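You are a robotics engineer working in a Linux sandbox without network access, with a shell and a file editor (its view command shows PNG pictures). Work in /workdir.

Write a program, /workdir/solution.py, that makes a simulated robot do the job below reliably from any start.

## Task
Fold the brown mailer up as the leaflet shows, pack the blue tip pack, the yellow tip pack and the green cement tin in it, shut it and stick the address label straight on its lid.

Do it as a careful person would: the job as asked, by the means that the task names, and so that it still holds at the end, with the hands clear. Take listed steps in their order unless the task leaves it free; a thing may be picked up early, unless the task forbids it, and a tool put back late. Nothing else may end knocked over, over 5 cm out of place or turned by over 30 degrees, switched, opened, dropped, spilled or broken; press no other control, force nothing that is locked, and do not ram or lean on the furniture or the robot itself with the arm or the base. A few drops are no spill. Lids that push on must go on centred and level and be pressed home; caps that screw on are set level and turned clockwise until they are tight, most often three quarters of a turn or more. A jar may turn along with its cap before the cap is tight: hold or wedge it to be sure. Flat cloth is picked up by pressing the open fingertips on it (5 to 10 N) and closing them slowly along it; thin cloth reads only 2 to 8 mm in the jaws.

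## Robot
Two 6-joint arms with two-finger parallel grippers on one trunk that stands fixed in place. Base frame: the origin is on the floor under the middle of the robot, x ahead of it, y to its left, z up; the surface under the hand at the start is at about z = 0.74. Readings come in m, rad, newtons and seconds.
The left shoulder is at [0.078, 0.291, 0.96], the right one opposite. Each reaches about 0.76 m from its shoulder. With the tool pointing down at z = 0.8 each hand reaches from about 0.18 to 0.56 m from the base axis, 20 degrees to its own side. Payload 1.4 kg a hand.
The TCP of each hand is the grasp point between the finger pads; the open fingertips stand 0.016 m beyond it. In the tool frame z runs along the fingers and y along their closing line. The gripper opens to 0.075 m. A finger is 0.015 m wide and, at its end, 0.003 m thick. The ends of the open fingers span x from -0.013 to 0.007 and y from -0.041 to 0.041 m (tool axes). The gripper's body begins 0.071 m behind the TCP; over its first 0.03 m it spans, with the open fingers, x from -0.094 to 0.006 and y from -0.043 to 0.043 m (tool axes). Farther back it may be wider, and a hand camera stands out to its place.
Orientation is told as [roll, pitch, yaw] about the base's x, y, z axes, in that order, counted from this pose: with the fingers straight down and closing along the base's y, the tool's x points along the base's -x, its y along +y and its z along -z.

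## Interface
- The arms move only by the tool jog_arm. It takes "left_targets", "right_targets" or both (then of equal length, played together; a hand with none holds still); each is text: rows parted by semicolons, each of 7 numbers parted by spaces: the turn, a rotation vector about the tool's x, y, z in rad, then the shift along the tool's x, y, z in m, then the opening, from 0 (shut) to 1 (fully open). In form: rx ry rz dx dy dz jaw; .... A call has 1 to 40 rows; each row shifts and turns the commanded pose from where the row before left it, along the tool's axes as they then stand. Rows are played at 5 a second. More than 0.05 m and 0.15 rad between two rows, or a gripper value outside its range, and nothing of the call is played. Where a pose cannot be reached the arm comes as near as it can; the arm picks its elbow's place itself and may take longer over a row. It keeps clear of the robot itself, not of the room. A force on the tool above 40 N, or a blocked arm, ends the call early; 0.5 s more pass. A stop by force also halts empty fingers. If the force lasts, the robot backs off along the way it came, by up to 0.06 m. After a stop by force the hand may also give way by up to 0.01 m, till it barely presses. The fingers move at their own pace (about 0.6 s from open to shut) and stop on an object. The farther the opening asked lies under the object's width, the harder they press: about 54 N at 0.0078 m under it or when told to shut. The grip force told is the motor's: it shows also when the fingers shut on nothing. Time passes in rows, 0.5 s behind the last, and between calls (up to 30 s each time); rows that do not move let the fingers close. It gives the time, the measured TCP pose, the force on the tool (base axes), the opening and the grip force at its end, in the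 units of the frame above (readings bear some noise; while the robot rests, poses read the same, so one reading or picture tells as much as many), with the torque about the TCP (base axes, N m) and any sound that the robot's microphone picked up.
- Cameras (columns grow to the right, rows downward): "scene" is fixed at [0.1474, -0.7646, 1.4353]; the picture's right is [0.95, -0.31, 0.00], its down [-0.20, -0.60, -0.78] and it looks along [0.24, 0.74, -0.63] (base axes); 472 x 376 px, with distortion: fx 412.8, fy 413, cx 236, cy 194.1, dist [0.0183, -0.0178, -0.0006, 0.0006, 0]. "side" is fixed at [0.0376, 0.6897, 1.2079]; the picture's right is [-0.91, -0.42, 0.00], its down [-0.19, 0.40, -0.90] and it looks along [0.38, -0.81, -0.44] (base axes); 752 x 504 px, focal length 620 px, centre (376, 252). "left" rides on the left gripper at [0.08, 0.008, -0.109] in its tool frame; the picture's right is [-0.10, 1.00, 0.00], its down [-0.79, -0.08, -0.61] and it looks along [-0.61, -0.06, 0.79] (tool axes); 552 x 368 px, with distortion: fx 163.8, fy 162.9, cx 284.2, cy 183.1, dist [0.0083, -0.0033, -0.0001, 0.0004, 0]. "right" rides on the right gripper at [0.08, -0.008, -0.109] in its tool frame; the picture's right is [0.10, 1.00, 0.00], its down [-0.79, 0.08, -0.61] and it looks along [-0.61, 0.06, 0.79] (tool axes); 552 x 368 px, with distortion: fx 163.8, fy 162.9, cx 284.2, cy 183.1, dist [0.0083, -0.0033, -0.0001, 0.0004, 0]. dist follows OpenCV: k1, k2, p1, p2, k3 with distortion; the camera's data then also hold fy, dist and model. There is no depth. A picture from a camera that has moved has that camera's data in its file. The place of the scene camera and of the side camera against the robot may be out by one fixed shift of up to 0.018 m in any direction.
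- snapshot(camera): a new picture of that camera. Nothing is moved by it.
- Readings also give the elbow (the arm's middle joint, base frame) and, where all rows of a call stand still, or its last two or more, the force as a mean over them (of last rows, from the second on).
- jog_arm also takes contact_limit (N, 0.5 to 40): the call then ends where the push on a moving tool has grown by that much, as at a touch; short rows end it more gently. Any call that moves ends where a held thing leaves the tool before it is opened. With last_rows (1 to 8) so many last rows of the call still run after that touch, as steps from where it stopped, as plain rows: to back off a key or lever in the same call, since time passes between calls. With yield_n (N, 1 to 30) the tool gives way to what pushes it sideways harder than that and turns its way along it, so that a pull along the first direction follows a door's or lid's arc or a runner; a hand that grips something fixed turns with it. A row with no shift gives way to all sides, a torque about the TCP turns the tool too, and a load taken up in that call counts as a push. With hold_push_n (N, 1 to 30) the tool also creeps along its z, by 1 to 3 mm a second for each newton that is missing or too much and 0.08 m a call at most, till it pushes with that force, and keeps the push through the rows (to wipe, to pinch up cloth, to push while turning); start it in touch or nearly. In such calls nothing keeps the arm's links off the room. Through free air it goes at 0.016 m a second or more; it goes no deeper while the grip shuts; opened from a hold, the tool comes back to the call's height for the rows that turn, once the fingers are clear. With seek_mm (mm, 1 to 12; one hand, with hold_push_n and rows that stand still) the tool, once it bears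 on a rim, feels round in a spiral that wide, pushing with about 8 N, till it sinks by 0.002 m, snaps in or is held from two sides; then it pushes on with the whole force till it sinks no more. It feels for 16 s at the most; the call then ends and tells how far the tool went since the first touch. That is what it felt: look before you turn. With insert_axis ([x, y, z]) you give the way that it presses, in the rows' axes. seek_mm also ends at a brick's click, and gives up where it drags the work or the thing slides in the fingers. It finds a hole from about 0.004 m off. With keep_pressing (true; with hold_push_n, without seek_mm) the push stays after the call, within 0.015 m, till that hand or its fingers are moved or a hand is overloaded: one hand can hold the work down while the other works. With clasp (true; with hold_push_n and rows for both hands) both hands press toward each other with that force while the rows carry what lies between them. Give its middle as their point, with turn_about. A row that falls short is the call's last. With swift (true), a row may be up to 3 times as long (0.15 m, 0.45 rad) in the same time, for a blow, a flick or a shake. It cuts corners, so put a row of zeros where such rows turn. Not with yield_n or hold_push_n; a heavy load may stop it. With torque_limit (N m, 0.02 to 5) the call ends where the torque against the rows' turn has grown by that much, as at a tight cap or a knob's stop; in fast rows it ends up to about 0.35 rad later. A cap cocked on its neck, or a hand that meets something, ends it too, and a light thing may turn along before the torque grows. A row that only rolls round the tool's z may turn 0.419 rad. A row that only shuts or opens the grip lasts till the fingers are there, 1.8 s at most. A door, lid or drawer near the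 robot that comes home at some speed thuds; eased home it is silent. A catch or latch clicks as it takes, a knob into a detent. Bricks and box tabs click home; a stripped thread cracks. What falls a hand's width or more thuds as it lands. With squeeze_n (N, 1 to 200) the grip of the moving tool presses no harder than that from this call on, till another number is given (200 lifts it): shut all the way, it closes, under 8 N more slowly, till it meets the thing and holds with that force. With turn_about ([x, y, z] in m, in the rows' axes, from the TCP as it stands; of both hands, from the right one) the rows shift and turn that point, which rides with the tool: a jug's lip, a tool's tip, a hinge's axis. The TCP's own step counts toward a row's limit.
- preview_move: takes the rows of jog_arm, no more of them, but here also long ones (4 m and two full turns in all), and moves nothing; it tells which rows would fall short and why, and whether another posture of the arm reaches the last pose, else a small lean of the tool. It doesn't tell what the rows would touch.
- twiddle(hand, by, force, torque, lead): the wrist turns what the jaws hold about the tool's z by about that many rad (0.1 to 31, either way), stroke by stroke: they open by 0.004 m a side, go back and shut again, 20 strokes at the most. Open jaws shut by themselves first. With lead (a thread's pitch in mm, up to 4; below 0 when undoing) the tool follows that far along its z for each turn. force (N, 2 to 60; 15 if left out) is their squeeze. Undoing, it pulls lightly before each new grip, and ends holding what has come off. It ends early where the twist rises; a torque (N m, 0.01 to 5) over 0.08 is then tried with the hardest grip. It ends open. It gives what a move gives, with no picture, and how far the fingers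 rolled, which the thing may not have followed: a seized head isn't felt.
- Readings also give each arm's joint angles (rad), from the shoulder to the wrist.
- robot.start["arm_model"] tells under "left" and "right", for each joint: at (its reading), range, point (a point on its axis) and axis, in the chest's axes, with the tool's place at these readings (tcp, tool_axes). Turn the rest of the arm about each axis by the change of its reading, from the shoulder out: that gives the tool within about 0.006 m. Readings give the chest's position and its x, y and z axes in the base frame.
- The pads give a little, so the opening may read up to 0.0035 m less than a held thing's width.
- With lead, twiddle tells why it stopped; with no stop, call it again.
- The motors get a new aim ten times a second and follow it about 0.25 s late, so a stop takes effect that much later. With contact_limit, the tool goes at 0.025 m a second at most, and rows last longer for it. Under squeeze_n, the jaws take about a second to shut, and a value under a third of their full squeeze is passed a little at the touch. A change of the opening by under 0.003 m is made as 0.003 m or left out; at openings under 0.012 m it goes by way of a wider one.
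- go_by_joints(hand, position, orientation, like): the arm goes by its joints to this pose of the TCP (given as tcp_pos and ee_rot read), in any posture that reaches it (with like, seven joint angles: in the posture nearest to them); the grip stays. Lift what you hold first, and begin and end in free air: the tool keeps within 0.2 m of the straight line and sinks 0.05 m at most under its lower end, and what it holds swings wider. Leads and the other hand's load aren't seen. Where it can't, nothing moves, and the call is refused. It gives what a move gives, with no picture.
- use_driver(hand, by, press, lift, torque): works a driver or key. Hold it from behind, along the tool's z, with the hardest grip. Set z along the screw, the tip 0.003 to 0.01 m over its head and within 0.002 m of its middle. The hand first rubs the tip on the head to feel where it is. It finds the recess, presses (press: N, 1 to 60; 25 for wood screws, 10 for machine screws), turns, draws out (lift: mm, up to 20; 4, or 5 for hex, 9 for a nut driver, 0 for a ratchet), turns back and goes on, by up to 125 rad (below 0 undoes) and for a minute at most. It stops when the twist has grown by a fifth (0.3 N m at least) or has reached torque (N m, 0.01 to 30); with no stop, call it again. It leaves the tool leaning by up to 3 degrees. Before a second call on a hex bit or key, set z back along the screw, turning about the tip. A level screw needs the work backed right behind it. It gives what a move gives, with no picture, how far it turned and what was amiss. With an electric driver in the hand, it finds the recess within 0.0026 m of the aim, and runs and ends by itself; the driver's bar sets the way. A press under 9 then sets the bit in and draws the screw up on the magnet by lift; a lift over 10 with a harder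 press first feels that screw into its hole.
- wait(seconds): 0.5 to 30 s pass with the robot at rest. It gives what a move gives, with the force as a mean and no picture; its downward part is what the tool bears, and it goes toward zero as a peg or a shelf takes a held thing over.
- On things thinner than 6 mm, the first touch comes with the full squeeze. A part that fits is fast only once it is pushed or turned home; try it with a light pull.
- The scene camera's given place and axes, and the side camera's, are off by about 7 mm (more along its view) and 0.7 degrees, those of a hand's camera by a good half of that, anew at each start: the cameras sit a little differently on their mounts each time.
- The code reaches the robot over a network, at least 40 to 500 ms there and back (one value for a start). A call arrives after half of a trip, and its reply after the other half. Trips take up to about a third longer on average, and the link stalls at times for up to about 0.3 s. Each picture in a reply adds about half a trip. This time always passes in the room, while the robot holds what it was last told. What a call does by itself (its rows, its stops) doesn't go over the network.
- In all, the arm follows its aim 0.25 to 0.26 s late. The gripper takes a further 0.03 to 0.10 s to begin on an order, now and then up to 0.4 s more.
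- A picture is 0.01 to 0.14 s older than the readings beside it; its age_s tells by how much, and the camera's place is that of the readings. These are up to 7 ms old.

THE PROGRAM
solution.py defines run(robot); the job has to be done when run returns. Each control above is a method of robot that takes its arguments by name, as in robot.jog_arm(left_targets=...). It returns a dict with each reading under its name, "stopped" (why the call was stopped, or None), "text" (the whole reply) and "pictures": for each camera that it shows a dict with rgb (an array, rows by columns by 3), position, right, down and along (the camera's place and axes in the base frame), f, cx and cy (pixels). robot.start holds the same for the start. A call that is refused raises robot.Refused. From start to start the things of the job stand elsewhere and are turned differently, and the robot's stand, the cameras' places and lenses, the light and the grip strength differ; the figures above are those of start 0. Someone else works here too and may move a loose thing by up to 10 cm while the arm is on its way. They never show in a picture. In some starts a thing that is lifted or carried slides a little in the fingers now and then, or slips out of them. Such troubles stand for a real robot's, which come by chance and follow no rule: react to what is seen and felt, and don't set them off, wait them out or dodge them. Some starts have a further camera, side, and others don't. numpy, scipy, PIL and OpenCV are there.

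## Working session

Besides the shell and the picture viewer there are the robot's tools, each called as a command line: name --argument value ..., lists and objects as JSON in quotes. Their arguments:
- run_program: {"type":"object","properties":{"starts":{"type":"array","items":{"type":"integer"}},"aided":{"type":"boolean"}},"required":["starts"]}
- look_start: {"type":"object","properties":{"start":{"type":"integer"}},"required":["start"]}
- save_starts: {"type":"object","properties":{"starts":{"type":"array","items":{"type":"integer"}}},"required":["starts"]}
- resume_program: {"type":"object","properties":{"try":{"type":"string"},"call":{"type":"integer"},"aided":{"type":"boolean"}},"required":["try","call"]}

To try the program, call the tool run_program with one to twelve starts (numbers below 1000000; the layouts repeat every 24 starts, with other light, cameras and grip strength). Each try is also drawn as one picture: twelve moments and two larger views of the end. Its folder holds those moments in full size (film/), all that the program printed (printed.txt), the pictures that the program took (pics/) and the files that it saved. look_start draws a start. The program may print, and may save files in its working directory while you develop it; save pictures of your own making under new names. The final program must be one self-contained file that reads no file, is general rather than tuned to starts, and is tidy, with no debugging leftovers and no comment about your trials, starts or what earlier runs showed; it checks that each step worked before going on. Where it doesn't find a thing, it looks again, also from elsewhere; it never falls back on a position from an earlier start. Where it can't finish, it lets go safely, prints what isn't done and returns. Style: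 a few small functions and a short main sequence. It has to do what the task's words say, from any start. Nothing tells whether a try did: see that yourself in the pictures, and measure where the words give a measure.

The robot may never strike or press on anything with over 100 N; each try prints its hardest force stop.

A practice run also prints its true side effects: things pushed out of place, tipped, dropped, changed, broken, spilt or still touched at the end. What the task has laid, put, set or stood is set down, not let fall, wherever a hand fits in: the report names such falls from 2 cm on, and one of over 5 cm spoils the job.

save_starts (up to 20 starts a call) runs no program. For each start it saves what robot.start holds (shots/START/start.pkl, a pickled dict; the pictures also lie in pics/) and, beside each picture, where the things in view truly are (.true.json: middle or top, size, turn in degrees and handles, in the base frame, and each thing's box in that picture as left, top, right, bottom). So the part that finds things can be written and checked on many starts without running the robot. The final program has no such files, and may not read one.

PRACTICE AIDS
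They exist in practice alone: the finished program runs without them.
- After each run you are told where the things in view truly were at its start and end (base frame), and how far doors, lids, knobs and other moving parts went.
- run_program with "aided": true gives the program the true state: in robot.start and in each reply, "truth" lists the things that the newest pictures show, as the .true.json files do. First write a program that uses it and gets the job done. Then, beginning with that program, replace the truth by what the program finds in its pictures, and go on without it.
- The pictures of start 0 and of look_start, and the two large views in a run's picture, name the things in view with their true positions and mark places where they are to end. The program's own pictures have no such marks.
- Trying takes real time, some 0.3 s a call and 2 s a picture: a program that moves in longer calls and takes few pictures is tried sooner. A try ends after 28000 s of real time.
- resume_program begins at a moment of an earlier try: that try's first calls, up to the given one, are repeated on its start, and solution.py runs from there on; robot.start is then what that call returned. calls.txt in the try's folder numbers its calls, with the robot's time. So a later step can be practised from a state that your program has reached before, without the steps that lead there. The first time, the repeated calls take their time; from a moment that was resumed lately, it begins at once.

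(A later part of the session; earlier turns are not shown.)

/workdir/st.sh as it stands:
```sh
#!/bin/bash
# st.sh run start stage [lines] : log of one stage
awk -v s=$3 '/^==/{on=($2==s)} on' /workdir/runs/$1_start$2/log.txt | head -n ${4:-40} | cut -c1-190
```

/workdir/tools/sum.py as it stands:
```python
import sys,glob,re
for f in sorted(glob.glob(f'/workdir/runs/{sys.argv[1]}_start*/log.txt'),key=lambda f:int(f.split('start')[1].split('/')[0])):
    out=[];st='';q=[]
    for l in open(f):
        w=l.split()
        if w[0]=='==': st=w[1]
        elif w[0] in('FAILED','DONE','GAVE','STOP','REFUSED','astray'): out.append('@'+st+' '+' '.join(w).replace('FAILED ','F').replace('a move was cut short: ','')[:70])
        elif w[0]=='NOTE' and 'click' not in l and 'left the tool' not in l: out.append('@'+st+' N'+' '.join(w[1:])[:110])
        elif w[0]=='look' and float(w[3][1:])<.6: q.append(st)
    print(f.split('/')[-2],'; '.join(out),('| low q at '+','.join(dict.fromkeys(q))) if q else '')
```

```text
truly, parts that move: brown mailer left inner wall turns from 90 (shut) to 0 (open) degrees: 0 at the start, 0 to 138.5 on the way, 87.9 at the end; brown mailer right front ear turns from 90 (shut) to 0 (open) degrees: -0 at the start, -7.6 to 156.6 on the way, 89.5 at the end; brown mailer front wall turns from 90 (shut) to 0 (open) degrees: -0 at the start, -0 to 138.7 on the way, 89.3 at the end; brown mailer left wall top turns from 90 (shut) to 0 (open) degrees: 0 at the start, -1.7 to 94.2 on the way, 91.5 at the end; brown mailer right outer wall turns from 90 (shut) to 0 (open) degrees: -0 at the start, -0 to 90.4 on the way, 89.6 at the end; brown mailer left outer wall turns from 90 (shut) to 0 (open) degrees: -0 at the start, -0 to 90.4 on the way, 89.6 at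 the end; brown mailer right wall top turns from 90 (shut) to 0 (open) degrees: 0 at the start, -1 to 94.9 on the way, 91.4 at the end; brown mailer left back ear turns from 90 (shut) to 0 (open) degrees: 0 at the start, 0 to 172 on the way, 89.5 at the end

start 77: the program ran to its end; ended at 828 s after 484 calls; force stops 0; side effects: none; picture: runs/127_start77/film.png
truly, at the start (base frame, m): brown mailer middle [0.422, -0.037, 0.741], turned -154.0 degrees; blue tip pack middle [0.289, 0.188, 0.749], turned -139.0 degrees; brown mailer inside top [0.424, -0.041, 0.743], turned -154.0 degrees; yellow tip pack middle [0.421, 0.225, 0.749], turned -107.0 degrees; green cement tin middle [0.513, 0.22, 0.748], turned -75.0 degrees; address label middle [0.27, -0.394, 0.815], turned -78.0 degrees; brown mailer right outer wall middle [0.3, -0.096, 0.741], turned to -0.0 degrees (shut 90.0, open 0.0); brown mailer right wall top middle [0.265, -0.114, 0.741], turned to 0.0 degrees (shut 90.0, open 0.0); brown mailer right back ear middle [0.354, -0.172, 0.741], turned to 0.0 degrees (shut 90.0, open 0.0); brown mailer right inner wall middle [0.229, -0.131, 0.741], turned to 0.0 degrees (shut 90.0, open 0.0); brown mailer right front ear middle [0.274, -0.008, 0.741], turned to -0.0 degrees (shut 90.0, open 0.0); brown mailer back wall middle [0.463, -0.121, 0.741], turned to -0.0 degrees (shut 90.0, open 0.0); brown mailer front wall middle [0.381, 0.046, 0.741], turned to 0.0 degrees (shut 90.0, open 0.0); brown mailer right lid wing middle [0.4, -0.253, 0.741], turned to 0.0 degrees (shut 90.0, open 0.0); brown mailer lid middle [0.502, -0.203, 0.741], turned to -0.0 degrees (shut 90.0, open 0.0); brown mailer left back ear middle [0.57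, -0.067, 0.741], turned to 0.0 degrees (shut 90.0, open 0.0)
truly, at the end (base frame, m): brown mailer middle [0.455, 0.001, 0.758], turned -72.0 degrees; blue tip pack middle [0.219, 0.196, 0.749], turned -91.0 degrees; yellow tip pack middle [0.279, 0.239, 0.749], turned -105.0 degrees; green cement tin middle [0.513, 0.22, 0.748], turned -75.0 degrees; address label middle [0.27, -0.394, 0.815], turned -78.0 degrees; brown mailer right front ear middle [0.458, -0.102, 0.809], turned to 80.4 degrees (shut 90.0, open 0.0); brown mailer front wall middle [0.404, -0.016, 0.811], turned to 74.0 degrees (shut 90.0, open 0.0); brown mailer right outer wall middle [0.5, -0.119, 0.778], turned to 35.4 degrees (shut 90.0, open 0.0); brown mailer right wall top middle [0.517, -0.148, 0.8], turned to 3.0 degrees (shut 90.0, open 0.0); brown mailer right inner wall middle [0.532, -0.164, 0.832], turned to 21.9 degrees (shut 90.0, open 0.0); brown mailer right back ear middle [0.56, -0.066, 0.777], turned to 87.5 degrees (shut 90.0, open 0.0); brown mailer left front ear middle [0.397, 0.086, 0.809], turned to 81.8 degrees (shut 90.0, open 0.0); brown mailer back wall middle [0.539, 0.028, 0.753], turned to 35.7 degrees (shut 90.0, open 0.0); brown mailer left inner wall middle [0.42, 0.181, 0.832], turned to 22.2 degrees (shut 90.0, open 0.0); brown mailer left outer wall middle [0.421, 0.124, 0.779], turned to 36.0 degrees (shut 90.0, open 0.0); brown mailer left wall top middle [0.418, 0.157, 0.801], turned to -0.6 degrees (shut 90.0, open 0.0)
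truly, parts that move: brown mailer right outer wall turns from 90 (shut) to 0 (open) degrees: -0 at the start, -0 to 85.4 on the way, 35.4 at the end; brown mailer right wall top turns from 90 (shut) to 0 (open) degrees: 0 at the start, -0.4 to 16.9 on the way, 3 at the end; brown mailer right back ear turns from 90 (shut) to 0 (open) degrees: 0 at the start, 0 to 172 on the way, 87.5 at the end; brown mailer right inner wall turns from 90 (shut) to 0 (open) degrees: 0 at the start, 0 to 62.1 on the way, 21.9 at the end; brown mailer right front ear turns from 90 (shut) to 0 (open) degrees: -0 at the start, -6.2 to 155.7 on the way, 80.4 at the end; brown mailer back wall turns from 90 (shut) to 0 (open) degrees: -0 at the start, -0 to 81.7 on the way, 35.7 at the end; brown mailer front wall turns from 90 (shut) to 0 (open) degrees: 0 at the start, 0 to 137.9 on the way, 74 at the end; brown mailer right lid wing turns from 90 (shut) to 0 (open) degrees: 0 at the start, 0 to 0.6 on the way, 0.6 at the end
Trying again, as the walls are not held upright.
Trying again, as the mailer is not to be made out.
Trying again, as the mailer is not to be made out.
FAILED at stage 12 the mailer is not to be made out
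```

```bash
cd /workdir; python3 tools/sum.py 127 | sed 's/@[0-9]* astray[^;]*; //g' | cut -c1-420; grep -H "  label \|  slip" runs/127*/log.txt | sed 's/runs.127_start//; s/.log.txt://' | awk '{printf "%s | ",$0}' | sed 's/  */ /g' | cut -c1-1500
```

```text
127_start66 @22 DONE 1010.4 
127_start67 @22 DONE 1045.7 
127_start68 @14 F423 stopped in row 6 (left hand): the held thing left the tool; the c; @22 DONE 1334.7 
127_start69 @1 F41 the flat mailer is not to be made out; @22 DONE 1057.3 | low q at 1
127_start70 @22 DONE 1124.7 
127_start71 @10 F280 the left inner has not stayed up; @22 DONE 1147.6 
127_start72 @3 F146 the blue tip pack has moved; @22 DONE 1161.5 
127_start73 @14 F410 stopped in row 2 (left hand): the held thing left the tool; the c; @15 F461 stopped in row 4 (left hand): the held thing left the tool; the c; @22 DONE 1337.6 
127_start74 @22 DONE 1134.2 
127_start75 @9 F254 the card is jammed; @16 F480 the mailer has moved; @17 F509 the mailer has moved; @22 DONE 1121.2 
127_start76 @22 DONE 1068.7 
127_start77 @12 F386 the walls are not held upright; @12 F420 the mailer is not to be made out; @12 F452 the mailer is not to be made out; @12 F484 the mailer is not to be made out; @12 GAVE UP | low q at 12
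66 slip [-1.25 7.06 -4.16 22.07] 1177.877 | 66 label [18.3 -4.1 2.2] 2330.3838 | 67 slip [ 1.12 -3.62 -0.6 9.35] 1419.2596 | 67 label [20.8 3.4 -0.9] 2414.2275 | 68 slip [ 0.5 -5.81 -0.08 11.8 ] 1951.652 | 68 label [18.7 0. 0. ] 2662.0012 | 69 slip [ 1.88 -7.94 0.34 10.21] 1766.7919 | 69 label [22.6 3.9 0. ] 2859.3208 | 70 slip [-0.88 -4.94 0.23 11.56] 1722.3479 | 70 label [18.5 -1.9 1.1] 2606.8257 | 71 slip [ 2.31 -0.31 1.73 11.15] 1825.2368 | 71 label [19.6 -1.7 -0.9] 2019.638 | 72 slip [ 1. -6.56 0.34 11.82] 1733.426 | 72 label [20.2 3. -0.2] 2499.7886 | 73 slip [ 1.56 1.25 -4.76 21.89] 1140.7144 | 73 label [20.2 -7.1 2.4] 2349.9924 | 74 slip [ 1.25 -3. -0.23 16.41] 994.24207 | 74 label [20. -0.8 0. ] 2720.0508 | 75 slip [ 3.25 -4.56 0.41 9.72] 1596.9707 | 75 label [24.5 0. -1.1] 2500.8916 | 76 slip [-4.56 4.19 -1.76 22.19] 809.51245 | 76 label [22.2 -9. -0.9] 2729.8792 | 
```

```bash
cd /workdir && ./st.sh 127 75 15 60 | grep -v "anchor\|pair\|travel" | cut -c1-130 | head -24; echo ....; ./st.sh 127 75 16 60 | grep -v "anchor\|pair\|travel" | cut -c1-130 | head -14
```

```text
== 15 pack blue tip pack call 436 t 706.7
  found btp 0.39 [638 125] 16 err [3 -1] 0.4
  found btp 0.57 [637 127] 15 err [2 1] 0.3
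  pinch 444 l [-130 244 6] d[0 0 -1] F[0 0 0] w49.5 | [396 0 741] -90 tilt0 
  astray 446 l [-129 241 42] d[1 -3 -5] F[0 -1 1] w49.5 | [396 0 741] -90 tilt0 
  look 450 l q0.97 n196 [400 -4] -89.9 err[1 -1] 0.0 
  pinch 450 l [-202 -18 104] d[-1 -1 -1] F[0 0 0] w49.5 | [396 0 741] -90 tilt0 
  look 453 l q0.85 n170 [401 -2] -89.8 err[2 1] 0.1 
  down 454 l [-37 6 8] d[-3 -6 -2] F[1 2 -3] w49.5 | [396 0 741] -90 tilt0 
  inside blue tip pack 0.05664414414414414
....
== 16 pack yellow tip pack call 458 t 746.9
  found ytp 0.32 [526 121] 67 err [3 -2] -0.2
  found ytp 0.60 [525 121] 67 err [2 -3] -0.2
  found ytp 0.34 [385 180] 3 err [2 -1] 0.6
  found ytp 0.51 [386 181] 2 err [3 0] -0.2
  pinch 473 l [-184 -22 6] d[-1 -2 -1] F[0 0 1] w49.5 | [339 15 741] -55 tilt0 
  look 480 lsS q0.89 n330 [342 12] -54.9 err[0 0] 0.1 LI2(2)
  FAILED 480 the mailer has moved
  look 486 lrsS q0.89 n563 [342 12] -54.9 err[0 0] 0.1 
  look 490 lrsS q0.89 n561 [343 12] -54.9 err[1 0] 0.0 
  look 492 l q0.99 n123 [344 12] -55.1 err[2 -1] -0.1 
  pinch 492 l [-195 -34 108] d[6 -1 3] F[0 1 -2] w49.5 | [339 15 741] -55 tilt0 
  look 498 lsS q0.90 n377 [419 -80] -55.9 err[2 0] -0.0 
  down 499 l [5 3 80] d[5 5 52] F[3 2 -14] w49.2 | [499 -177 741] -58 tilt0 
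```

```bash
cd /workdir && wc -l src/*.py && ls runs | tail -15
```

```text
    51 src/a_math.py
   138 src/b_arm.py
   102 src/c_box.py
   243 src/d_see.py
   302 src/e_move.py
   200 src/e_watch.py
   218 src/f_hand.py
   210 src/g_place.py
   323 src/h_fold.py
    98 src/i_pack.py
   127 src/j_shut.py
   150 src/k_label.py
    42 src/z_main.py
  2204 total
124_start55
125_start62
126_start62
127_start66
127_start67
127_start68
127_start69
127_start70
127_start71
127_start72
127_start73
127_start74
127_start75
127_start76
127_start77
```

```bash
cd /workdir && cat src/f_hand.py src/i_pack.py
```

```text
# ---------------------------------------------------------------- handling

SURVEY = [(.38, .12, .91, 15, -25, 0), (.43, .16, .87, 35, -35, 30), (.49, .06, .88, 18, 0, 40), (.36, -.04, .87, 10, 0, 90),
          (.33, .07, .88, 0, 0, -30), (.4, .03, .87, 8, 0, -90), (.47, -.06, .87, 30, 10, -40), (.36, .05, .87, 38, 30, -20)]
LOOKOUTS = [(.36, .3, .95, 35, 0, 0), (.25, .25, .95, 0, 0, 60), (.45, .2, .97, 50, 20, 0)]
LENS, FOCUS = np.array([.08, 0, -.109]), np.array([.01, 0, .1])
Load = namedtuple('Load', 'grip low high')


def pointing(out, tilt, roll):
    """Tool axes with the fingers tilted from straight down toward a level direction; unrolled, the camera is behind them."""
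    return axes(out * np.sin(rad(tilt)) - Z * np.cos(rad(tilt)), -out) @ turn(Z, roll)


class Handler(Watcher):
    """Moves that all steps share."""
    keeper = None

    def hover(self, hand, x, y, z, tilt, swing=0, roll=0, jaw=OPEN):
        """Travels to a place given for the left hand, or to its mirror image for the right one."""
        (R, t), arm = self.pose, self.arms[hand]
        place = np.array([x, y * arm.side, z])
        out = turn(Z, swing * arm.side) @ unit((place - arm.foot) * [1, 1, 0])
        self.travel(hand, Aim(place, pointing(out, tilt, roll * arm.side), jaw).moved(R.T, -R.T @ t))

    def leave(self, hand):
        """Takes a pressing hand off its work."""
        if self.goal[hand].force.any():
            slack = self.aim(hand).but(force=NONE)
            self.move(**{hand: [slack, slack.by(Z * .01), slack.by(unit(Z - slack.R[:, 2]) * .05)]})

    def park(self, *hands):
        """Puts hands up on their own sides."""
        for hand in hands:
            self.leave(hand)
            if norm(self.goal[hand].tcp - [.3, .3 * self.arms[hand].side, .97]) > .03:
                self.hover(hand, .3, .3, .97, 17, jaw=self.goal[hand].jaw)

    def approach(self, hand, aim, look=True):
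        """Travels to an aim, once the other hand has made room for it, and sees that the mailer is still there."""
        other = OTHER[hand]
        there = self.arms[hand].balls(self.solve(hand, [aim])[0][0], aim.jaw)
        busy = self.goal[other].force.any() or self.goal[other].jaw == 0
        if not busy and gap_between(there, self.arms[other].balls(self.joints(other), OPEN)) < .04:
            self.park(other)
        self.leave(hand)
        self.travel(hand, aim)
        if look and self.look(hand) > .018:
            raise Failed('the mailer has moved')

    def touch_down(self, hand, aim, push=6, look=True):
        """Comes down gently on an aim, and presses."""
        self.approach(hand, aim.by(Z * .045), look)
        self.move(**{hand: [aim.by(Z * h, force=NONE) for h in (.008, .004, .001, -.001)] + [aim.but(force=aim.force * Z)]}, push=push)

    def grasped(self, hand, low=.0008, high=.005):
        self.trace('pinch', hand)
        if not low < self.width(hand) < high:
            raise Failed(f'the {hand} hand missed its grip')

    def pinch(self, hand, aim, way=None, high=.005):
        """Comes in along the fingers, or from another way, and shuts them on card."""
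        aim = aim.on(TIP).but(force=NONE, jaw=.03)
        self.approach(hand, aim.by(-aim.R[:, 2] * .055 if way is None else way))
        self.move(**{hand: [aim, aim.but(jaw=0)]}, step=.012, squeeze=200)
        self.grasped(hand, high=high)
        if norm(self.felt(hand).p - aim.p) > .016:
            raise Failed(f'the {hand} hand has run into the card')

    def let_go(self, hand, jaw=.03, back=.055, up=0.):
        aim = self.felt(hand).on(TIP).but(force=NONE)
        self.move(**{hand: [aim, aim.but(jaw=jaw), aim.by(Z * up - aim.R[:, 2] * back, jaw=jaw)]})

    def steady(self, hand):
        """Sees that a hand that holds the mailer has not slipped off it."""
        self.trace('steady', hand)
        if self.felt(hand).p[2] < self.aim(hand).p[2] - .01:
            raise Failed(f'the {hand} hand has slipped off')

    def carries(self, hand):
        """Whether a hand still has the thing that it took."""
        if hand in self.loads and not self.loads[hand].low < self.width(hand) < self.loads[hand].high:
            self.unload(hand)
        return hand in self.loads

    def unload(self, hand):
        del self.loads[hand]
        self.arms[hand].load = np.zeros((0, 4))

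    def back_off(self):
        """Frees the hands from whatever they touch but do not carry, and parks them. One that keeps the mailer in shape stays."""
        hands = [hand for hand in HANDS if hand != self.keeper]
        for hand in sorted(hands, key=self.holding):
            with suppress(Failed):
                if self.carries(hand):
                    self.move(**{hand: self.felt(hand).by(Z * .04, force=NONE)})
                elif self.felt(hand).tcp[2] < .21:
                    self.let_go(hand, np.clip(self.width(hand) + .01, .025, OPEN))
        for hand in sorted(hands, key=lambda hand: -self.felt(hand).tcp[2]):
            with suppress(Failed):
                self.park(hand)

    def put_back(self):
        """Sets what the hands still carry down where they took it."""
        self.keeper = None
        for hand in filter(self.carries, HANDS):
            grip = self.loads[hand].grip.moved(self.pose[0].T, -self.pose[0].T @ self.pose[1])
            with suppress(Failed):
                self.approach(hand, grip.by(Z * .05), look=False)
                self.move(**{hand: grip}, step=.008)
                self.unload(hand)
        self.back_off()

    def stands(self, hand, spots, brace=NONE, height=CARD):
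        """Ways for a hand to press the mailer down with both fingertips, each as hard as the soft arm may."""
        arm, (R, t) = self.arms[hand], self.pose
        costs, aims = [], []
        for (cost, spot), tilt, swing, flip in product(spots, (12, 28, 42), range(-120, 121, 30), (0, 180)):
            out = turn(Z, swing) @ unit(((t - arm.foot) @ R + [*spot, 0]) * [1, 1, 0])
            costs.append(cost)
            aims.append(Aim([*spot, height], pointing(out, tilt, flip), .03, brace - 25 * Z, TOE if flip else HEEL))
        q = self.solve(hand, aims)[0]
        forces = np.maximum(25 * np.minimum(*(bearable(arm.effort(q, R @ f - 25 * Z)) for f in (NONE, 1.3 * brace))), 13)
        slacks = arm.slack(self.solve(hand, [aim.by(Z * .05) for aim in aims])[0])
        return [(cost + (25 - f) / 40, [aim.but(force=brace - f * Z)])
                for cost, aim, f, slack in zip(costs, aims, forces, slacks) if slack > -.05]

    def team(self, hand, options, states, touch, spots, brace=NONE):
        """Picks one of the options for a hand's work, and has the other hand hold the mailer down for it."""
        other = OTHER[hand]
        work = self.rank(hand, options, states, touch, keep=40)
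        stands = self.stands(other, spots, brace)
        held = self.aim(other).but(force=brace + self.aim(other).force * Z)
        if self.holding(other):
            stands += [(cost - .25, [held]) for cost, spot in spots if norm(held.p[:2] - spot) < .015]
        choice, stand = self.pair(work, self.rank(other, stands, states, keep=400))
        if stands[stand][1][0] is not held:
            self.leave(hand)
            self.touch_down(other, stands[stand][1][0])
        return choice

    def pick(self, hand, options, states, touch, later=None):
        """Picks one of the options for a hand's work next to the other hand, which may go to a later aim meanwhile."""
        beside = [self.aim(OTHER[hand])] + [later or self.aim(OTHER[hand])] * (len(options[0][1]) - 1)
        other = self.rank(OTHER[hand], [(0, beside)], [{}], least=-np.inf)[0]._replace(grade=1.1)
        return self.pair(self.rank(hand, options, states, touch, keep=40), [other])[0]

    def watch(self, hand, point, normal):
        """Brings a hand's camera near to a face, as squarely as the hand can get at it."""
        arm, (R, t) = self.arms[hand], self.pose
        out, options = unit((point + (t - arm.foot) @ R) * [1, 1, 0]), []
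        for tilt, swing, roll in product((5, 15, 25, 35, 45), (-30, 0, 30), range(-120, 121, 30)):
            aim = Aim(point, pointing(turn(Z, swing) @ out, tilt, roll), OPEN, point=FOCUS)
            options.append((1 + unit(aim.R @ (FOCUS - LENS)) @ normal, [aim]))
        self.approach(hand, options[self.pick(hand, options, [{}], [])][1][0], look=False)

    def check(self, name, expected, least, **spans):
        """Looks whether a crease that has just been bent has stayed so."""
        self.angles[name] = expected
        self.look(*HANDS, 'scene', spans={**spans, name: (0, expected + 20)})
        if self.angles[name] < least:
            raise Failed(f'the {name} has not stayed up')

    def persist(self, step, *creases, tries=4):
        """Runs a step. If it fails, the hands back off, look at the creases in question and try again."""
        for self.attempt in range(tries):
            try:
                return step()
            except Failed as trouble:
                if self.attempt == tries - 1:
                    raise
                print(f'Trying again, as {trouble}.')
            self.back_off()
            for _ in range(2):
                with suppress(Failed):
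                    self.look(*HANDS, *self.fixed, spans={name: (0, 90 if name == 'lid' else 110) for name in creases if name not in self.locked})

    def calibrate(self):
        """Finds the flat blank, and learns the errors of arms and cameras from pictures of it."""
        self.forget()
        views = [self.view(name) for name in (*HANDS, *self.fixed)]
        self.search(views, range(-180, 180, 30))
        self.state[POSE][2] = (self.state[POSE][2] + 270) % 360 - 270
        self.unsettle(.02, 4)
        for hand in HANDS:
            self.park(OTHER[hand])
            for place in SURVEY:
                self.hover(hand, *place)
                views.append(self.view(hand))
            self.sight_fingers([view for view in views if view.name == hand])
        self.park('right')
        met = self.refine(views, (2, 1.5, 1, .5, .25, .1, 0, 0))
        self.trace('look', views, met)
        if met < .8:
            raise Failed('the flat mailer is not to be made out')

    def locate(self, name):
        """Finds a thing with all cameras, if need be from other places."""
        hand = 'right' if name == LABEL else 'left'
        for place in LOOKOUTS:
            with suppress(Failed):
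                return self.find(name, [self.view(camera) for camera in (hand, *self.fixed)])
            self.hover(hand, *place)
        self.find(name, [self.view(hand)])

    def sight(self, hand, name, closely=True):
        """Looks at a thing from near by, and sees that it is still where it was."""
        before, view = self.things[name], self.view(hand)
        self.find(name, [view, self.view('scene')], view if closely else None)
        if norm(self.things[name].centre - before.centre) > .02:
            raise Failed(f'the {name} has moved')

    def place_of(self, name):
        """A thing's middle and turn in the mailer's frame."""
        (R, t), thing = self.pose, self.things[name]
        return (thing.centre - t) @ R, thing.yaw - self.state[POSE][2]


# ---------------------------------------------------------------- packing

def filling(name):
    """Spheres that fill an item, about its middle."""
    size = np.array(SIZES[name])
    return np.array([(*np.array([i, j, 0]) * (size / 2 - .009), .011) for i, j in product(np.linspace(-1, 1, 4), (-1, 0, 1))])


class Packer(Folder):
    def grips(self, name):
        """Ways to take an item off the table that fit the hand into the mailer too: the grip and its tilt."""
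        centre, yaw = self.place_of(name)
        for heading, tilt in product(range(0, 360, 20) if name == TIN else (yaw - 90, yaw + 90), (22, 26, 30, 34, 38)):
            offset = np.interp(tilt, [20, 40], [-.022, .012]) * (name != TIN)
            yield Aim(centre * [1, 1, 0] + turn(Z, heading) @ V * offset + .007 * Z, leaning(tilt, heading), OPEN), tilt

    def best_grip(self, name):
        """The index of the best of the grips, or None if there is no room for any."""
        options = [(abs(tilt - 30) / 100, [aim, aim.by(Z * .06)]) for aim, tilt in self.grips(name)]
        with suppress(Failed):
            best = self.rank('left', options, [{}], [name])[0]
            return best.index if best.grade > .3 else None

    def fetch(self, name):
        """Slides an item to where the hand can grip it, beside the mailer."""
        item, beside = self.things[name], laid_at([self.state[POSE]], np.linspace([-.13, -.08, 0], [-.13, .08, 0], 9))
        for goal in self.refuges(name, beside, np.array([.39, self.state[POSE][1] + .22, TABLE]), True)[:40]:
            self.things[name] = item.moved(*goal[:2], 0)
            choice, self.things[name] = self.best_grip(name), item
            if choice is not None:
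                return self.shift(name, goal, True)
        raise Failed(f'there is no room to fetch the {name}')

    def pick_up(self, name):
        """Takes an item off the table; if it is out of reach, it is slid closer first."""
        self.locate(name)
        for _ in range(3):
            if self.best_grip(name) is None:
                self.fetch(name)
        choice = self.best_grip(name)
        if choice is None:
            raise Failed(f'there is no room to grip the {name}')
        self.approach('left', list(self.grips(name))[choice][0].by(Z * .05), look=False)
        yaw = self.things[name].yaw
        self.sight('left', name)
        self.things[name] = self.things[name]._replace(yaw=yaw + (self.things[name].yaw - yaw + 90) % 180 - 90)
        (grip, self.tilt), width = list(self.grips(name))[choice], SIZES[name][1]
        self.move(left=[grip.by(Z * .04), grip.by(Z * .01), grip] + [grip.but(jaw=width - .012)] * 4, step=.012, squeeze=12)
        self.grasped('left', width - .005, width + .003)
        (centre, yaw), load = self.place_of(name), filling(name)
        load[:, :3] = (load[:, :3] @ turn(Z, yaw).T + centre - grip.tcp) @ grip.R
        self.arms['left'].load, self.loads['left'] = load, Load(self.goal['left'], width - .005, width + .003)
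        del self.things[name]
        self.move(left=self.aim('left').by(Z * .04))

    def pack(self, name, u, floor):
        """Takes an item off the table and sets it down in the mailer."""
        if not self.carries('left'):
            if self.attempt and self.inside(name):
                return
            self.settle()
            self.park('right')
            self.pick_up(name)
        width = SIZES[name][1]
        down = Aim([u, np.interp(self.tilt, [20, 40], [-.019, .015]), floor + .007], leaning(self.tilt), width - .012)
        above = down.but(p=[*down.p[:2], .105])
        self.approach('left', above.but(p=[-.2, down.p[1] - .03, .105]))
        self.grasped('left', width - .005, width + .003)
        self.move(left=[above.by(-V * .012), above.but(p=[*down.p[:2], .088])], step=.03)
        self.look('left')
        self.move(left=[down.by(Z * .006), down.but(force=-2 * Z)], step=.008)
        self.trace('down', 'left')
        self.unload('left')
        free = down.but(jaw=width + .007)
        self.move(left=[down, free, free, above.but(jaw=free.jaw)], step=.015)
        if not self.inside(name):
            raise Failed(f'the {name} is not in the mailer')

    def inside(self, name):
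        """Looks into the mailer from above, and tells whether an item's colour shows against the card's."""
        self.watch('left', np.array([0, -.005, .02]), Z)
        view, (R, t) = self.view('left'), self.pose
        mouth = np.linspace(-.085, .085, 120)[:, None, None] * U + np.linspace(-.052, .052, 74)[:, None] * V + Z * .02
        red, green, blue = (sample(np.log(view.rgb[..., k] + 8), view.project(mouth @ R.T + t)) for k in range(3))
        green, blue = (tint - np.nanpercentile(tint, 30) for tint in (green - red, blue - red))
        area = {BLUE: (blue > .8) & (blue - green > .4), YELLOW: green - blue > .25, TIN: (green > .4) & (blue - green < .15)}[name].mean()
        self.trace('inside', name, area)
        return area > .025

    def pack_all(self):
        """Two items go side by side on the floor, the third on top of them."""
        along, waiting = self.pose[0][:, 0], list(ITEMS)
        self.home = self.state[POSE] - along * self.state[POSE][1] / along[1]
        for u, floor in (.034, CARD), (-.034, CARD), (0, .021):
            waiting.sort(key=lambda name: (self.best_grip(name) is None, self.things[name].centre[0]))
            self.persist(partial(self.pack, waiting.pop(0), u, floor), tries=5)
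```

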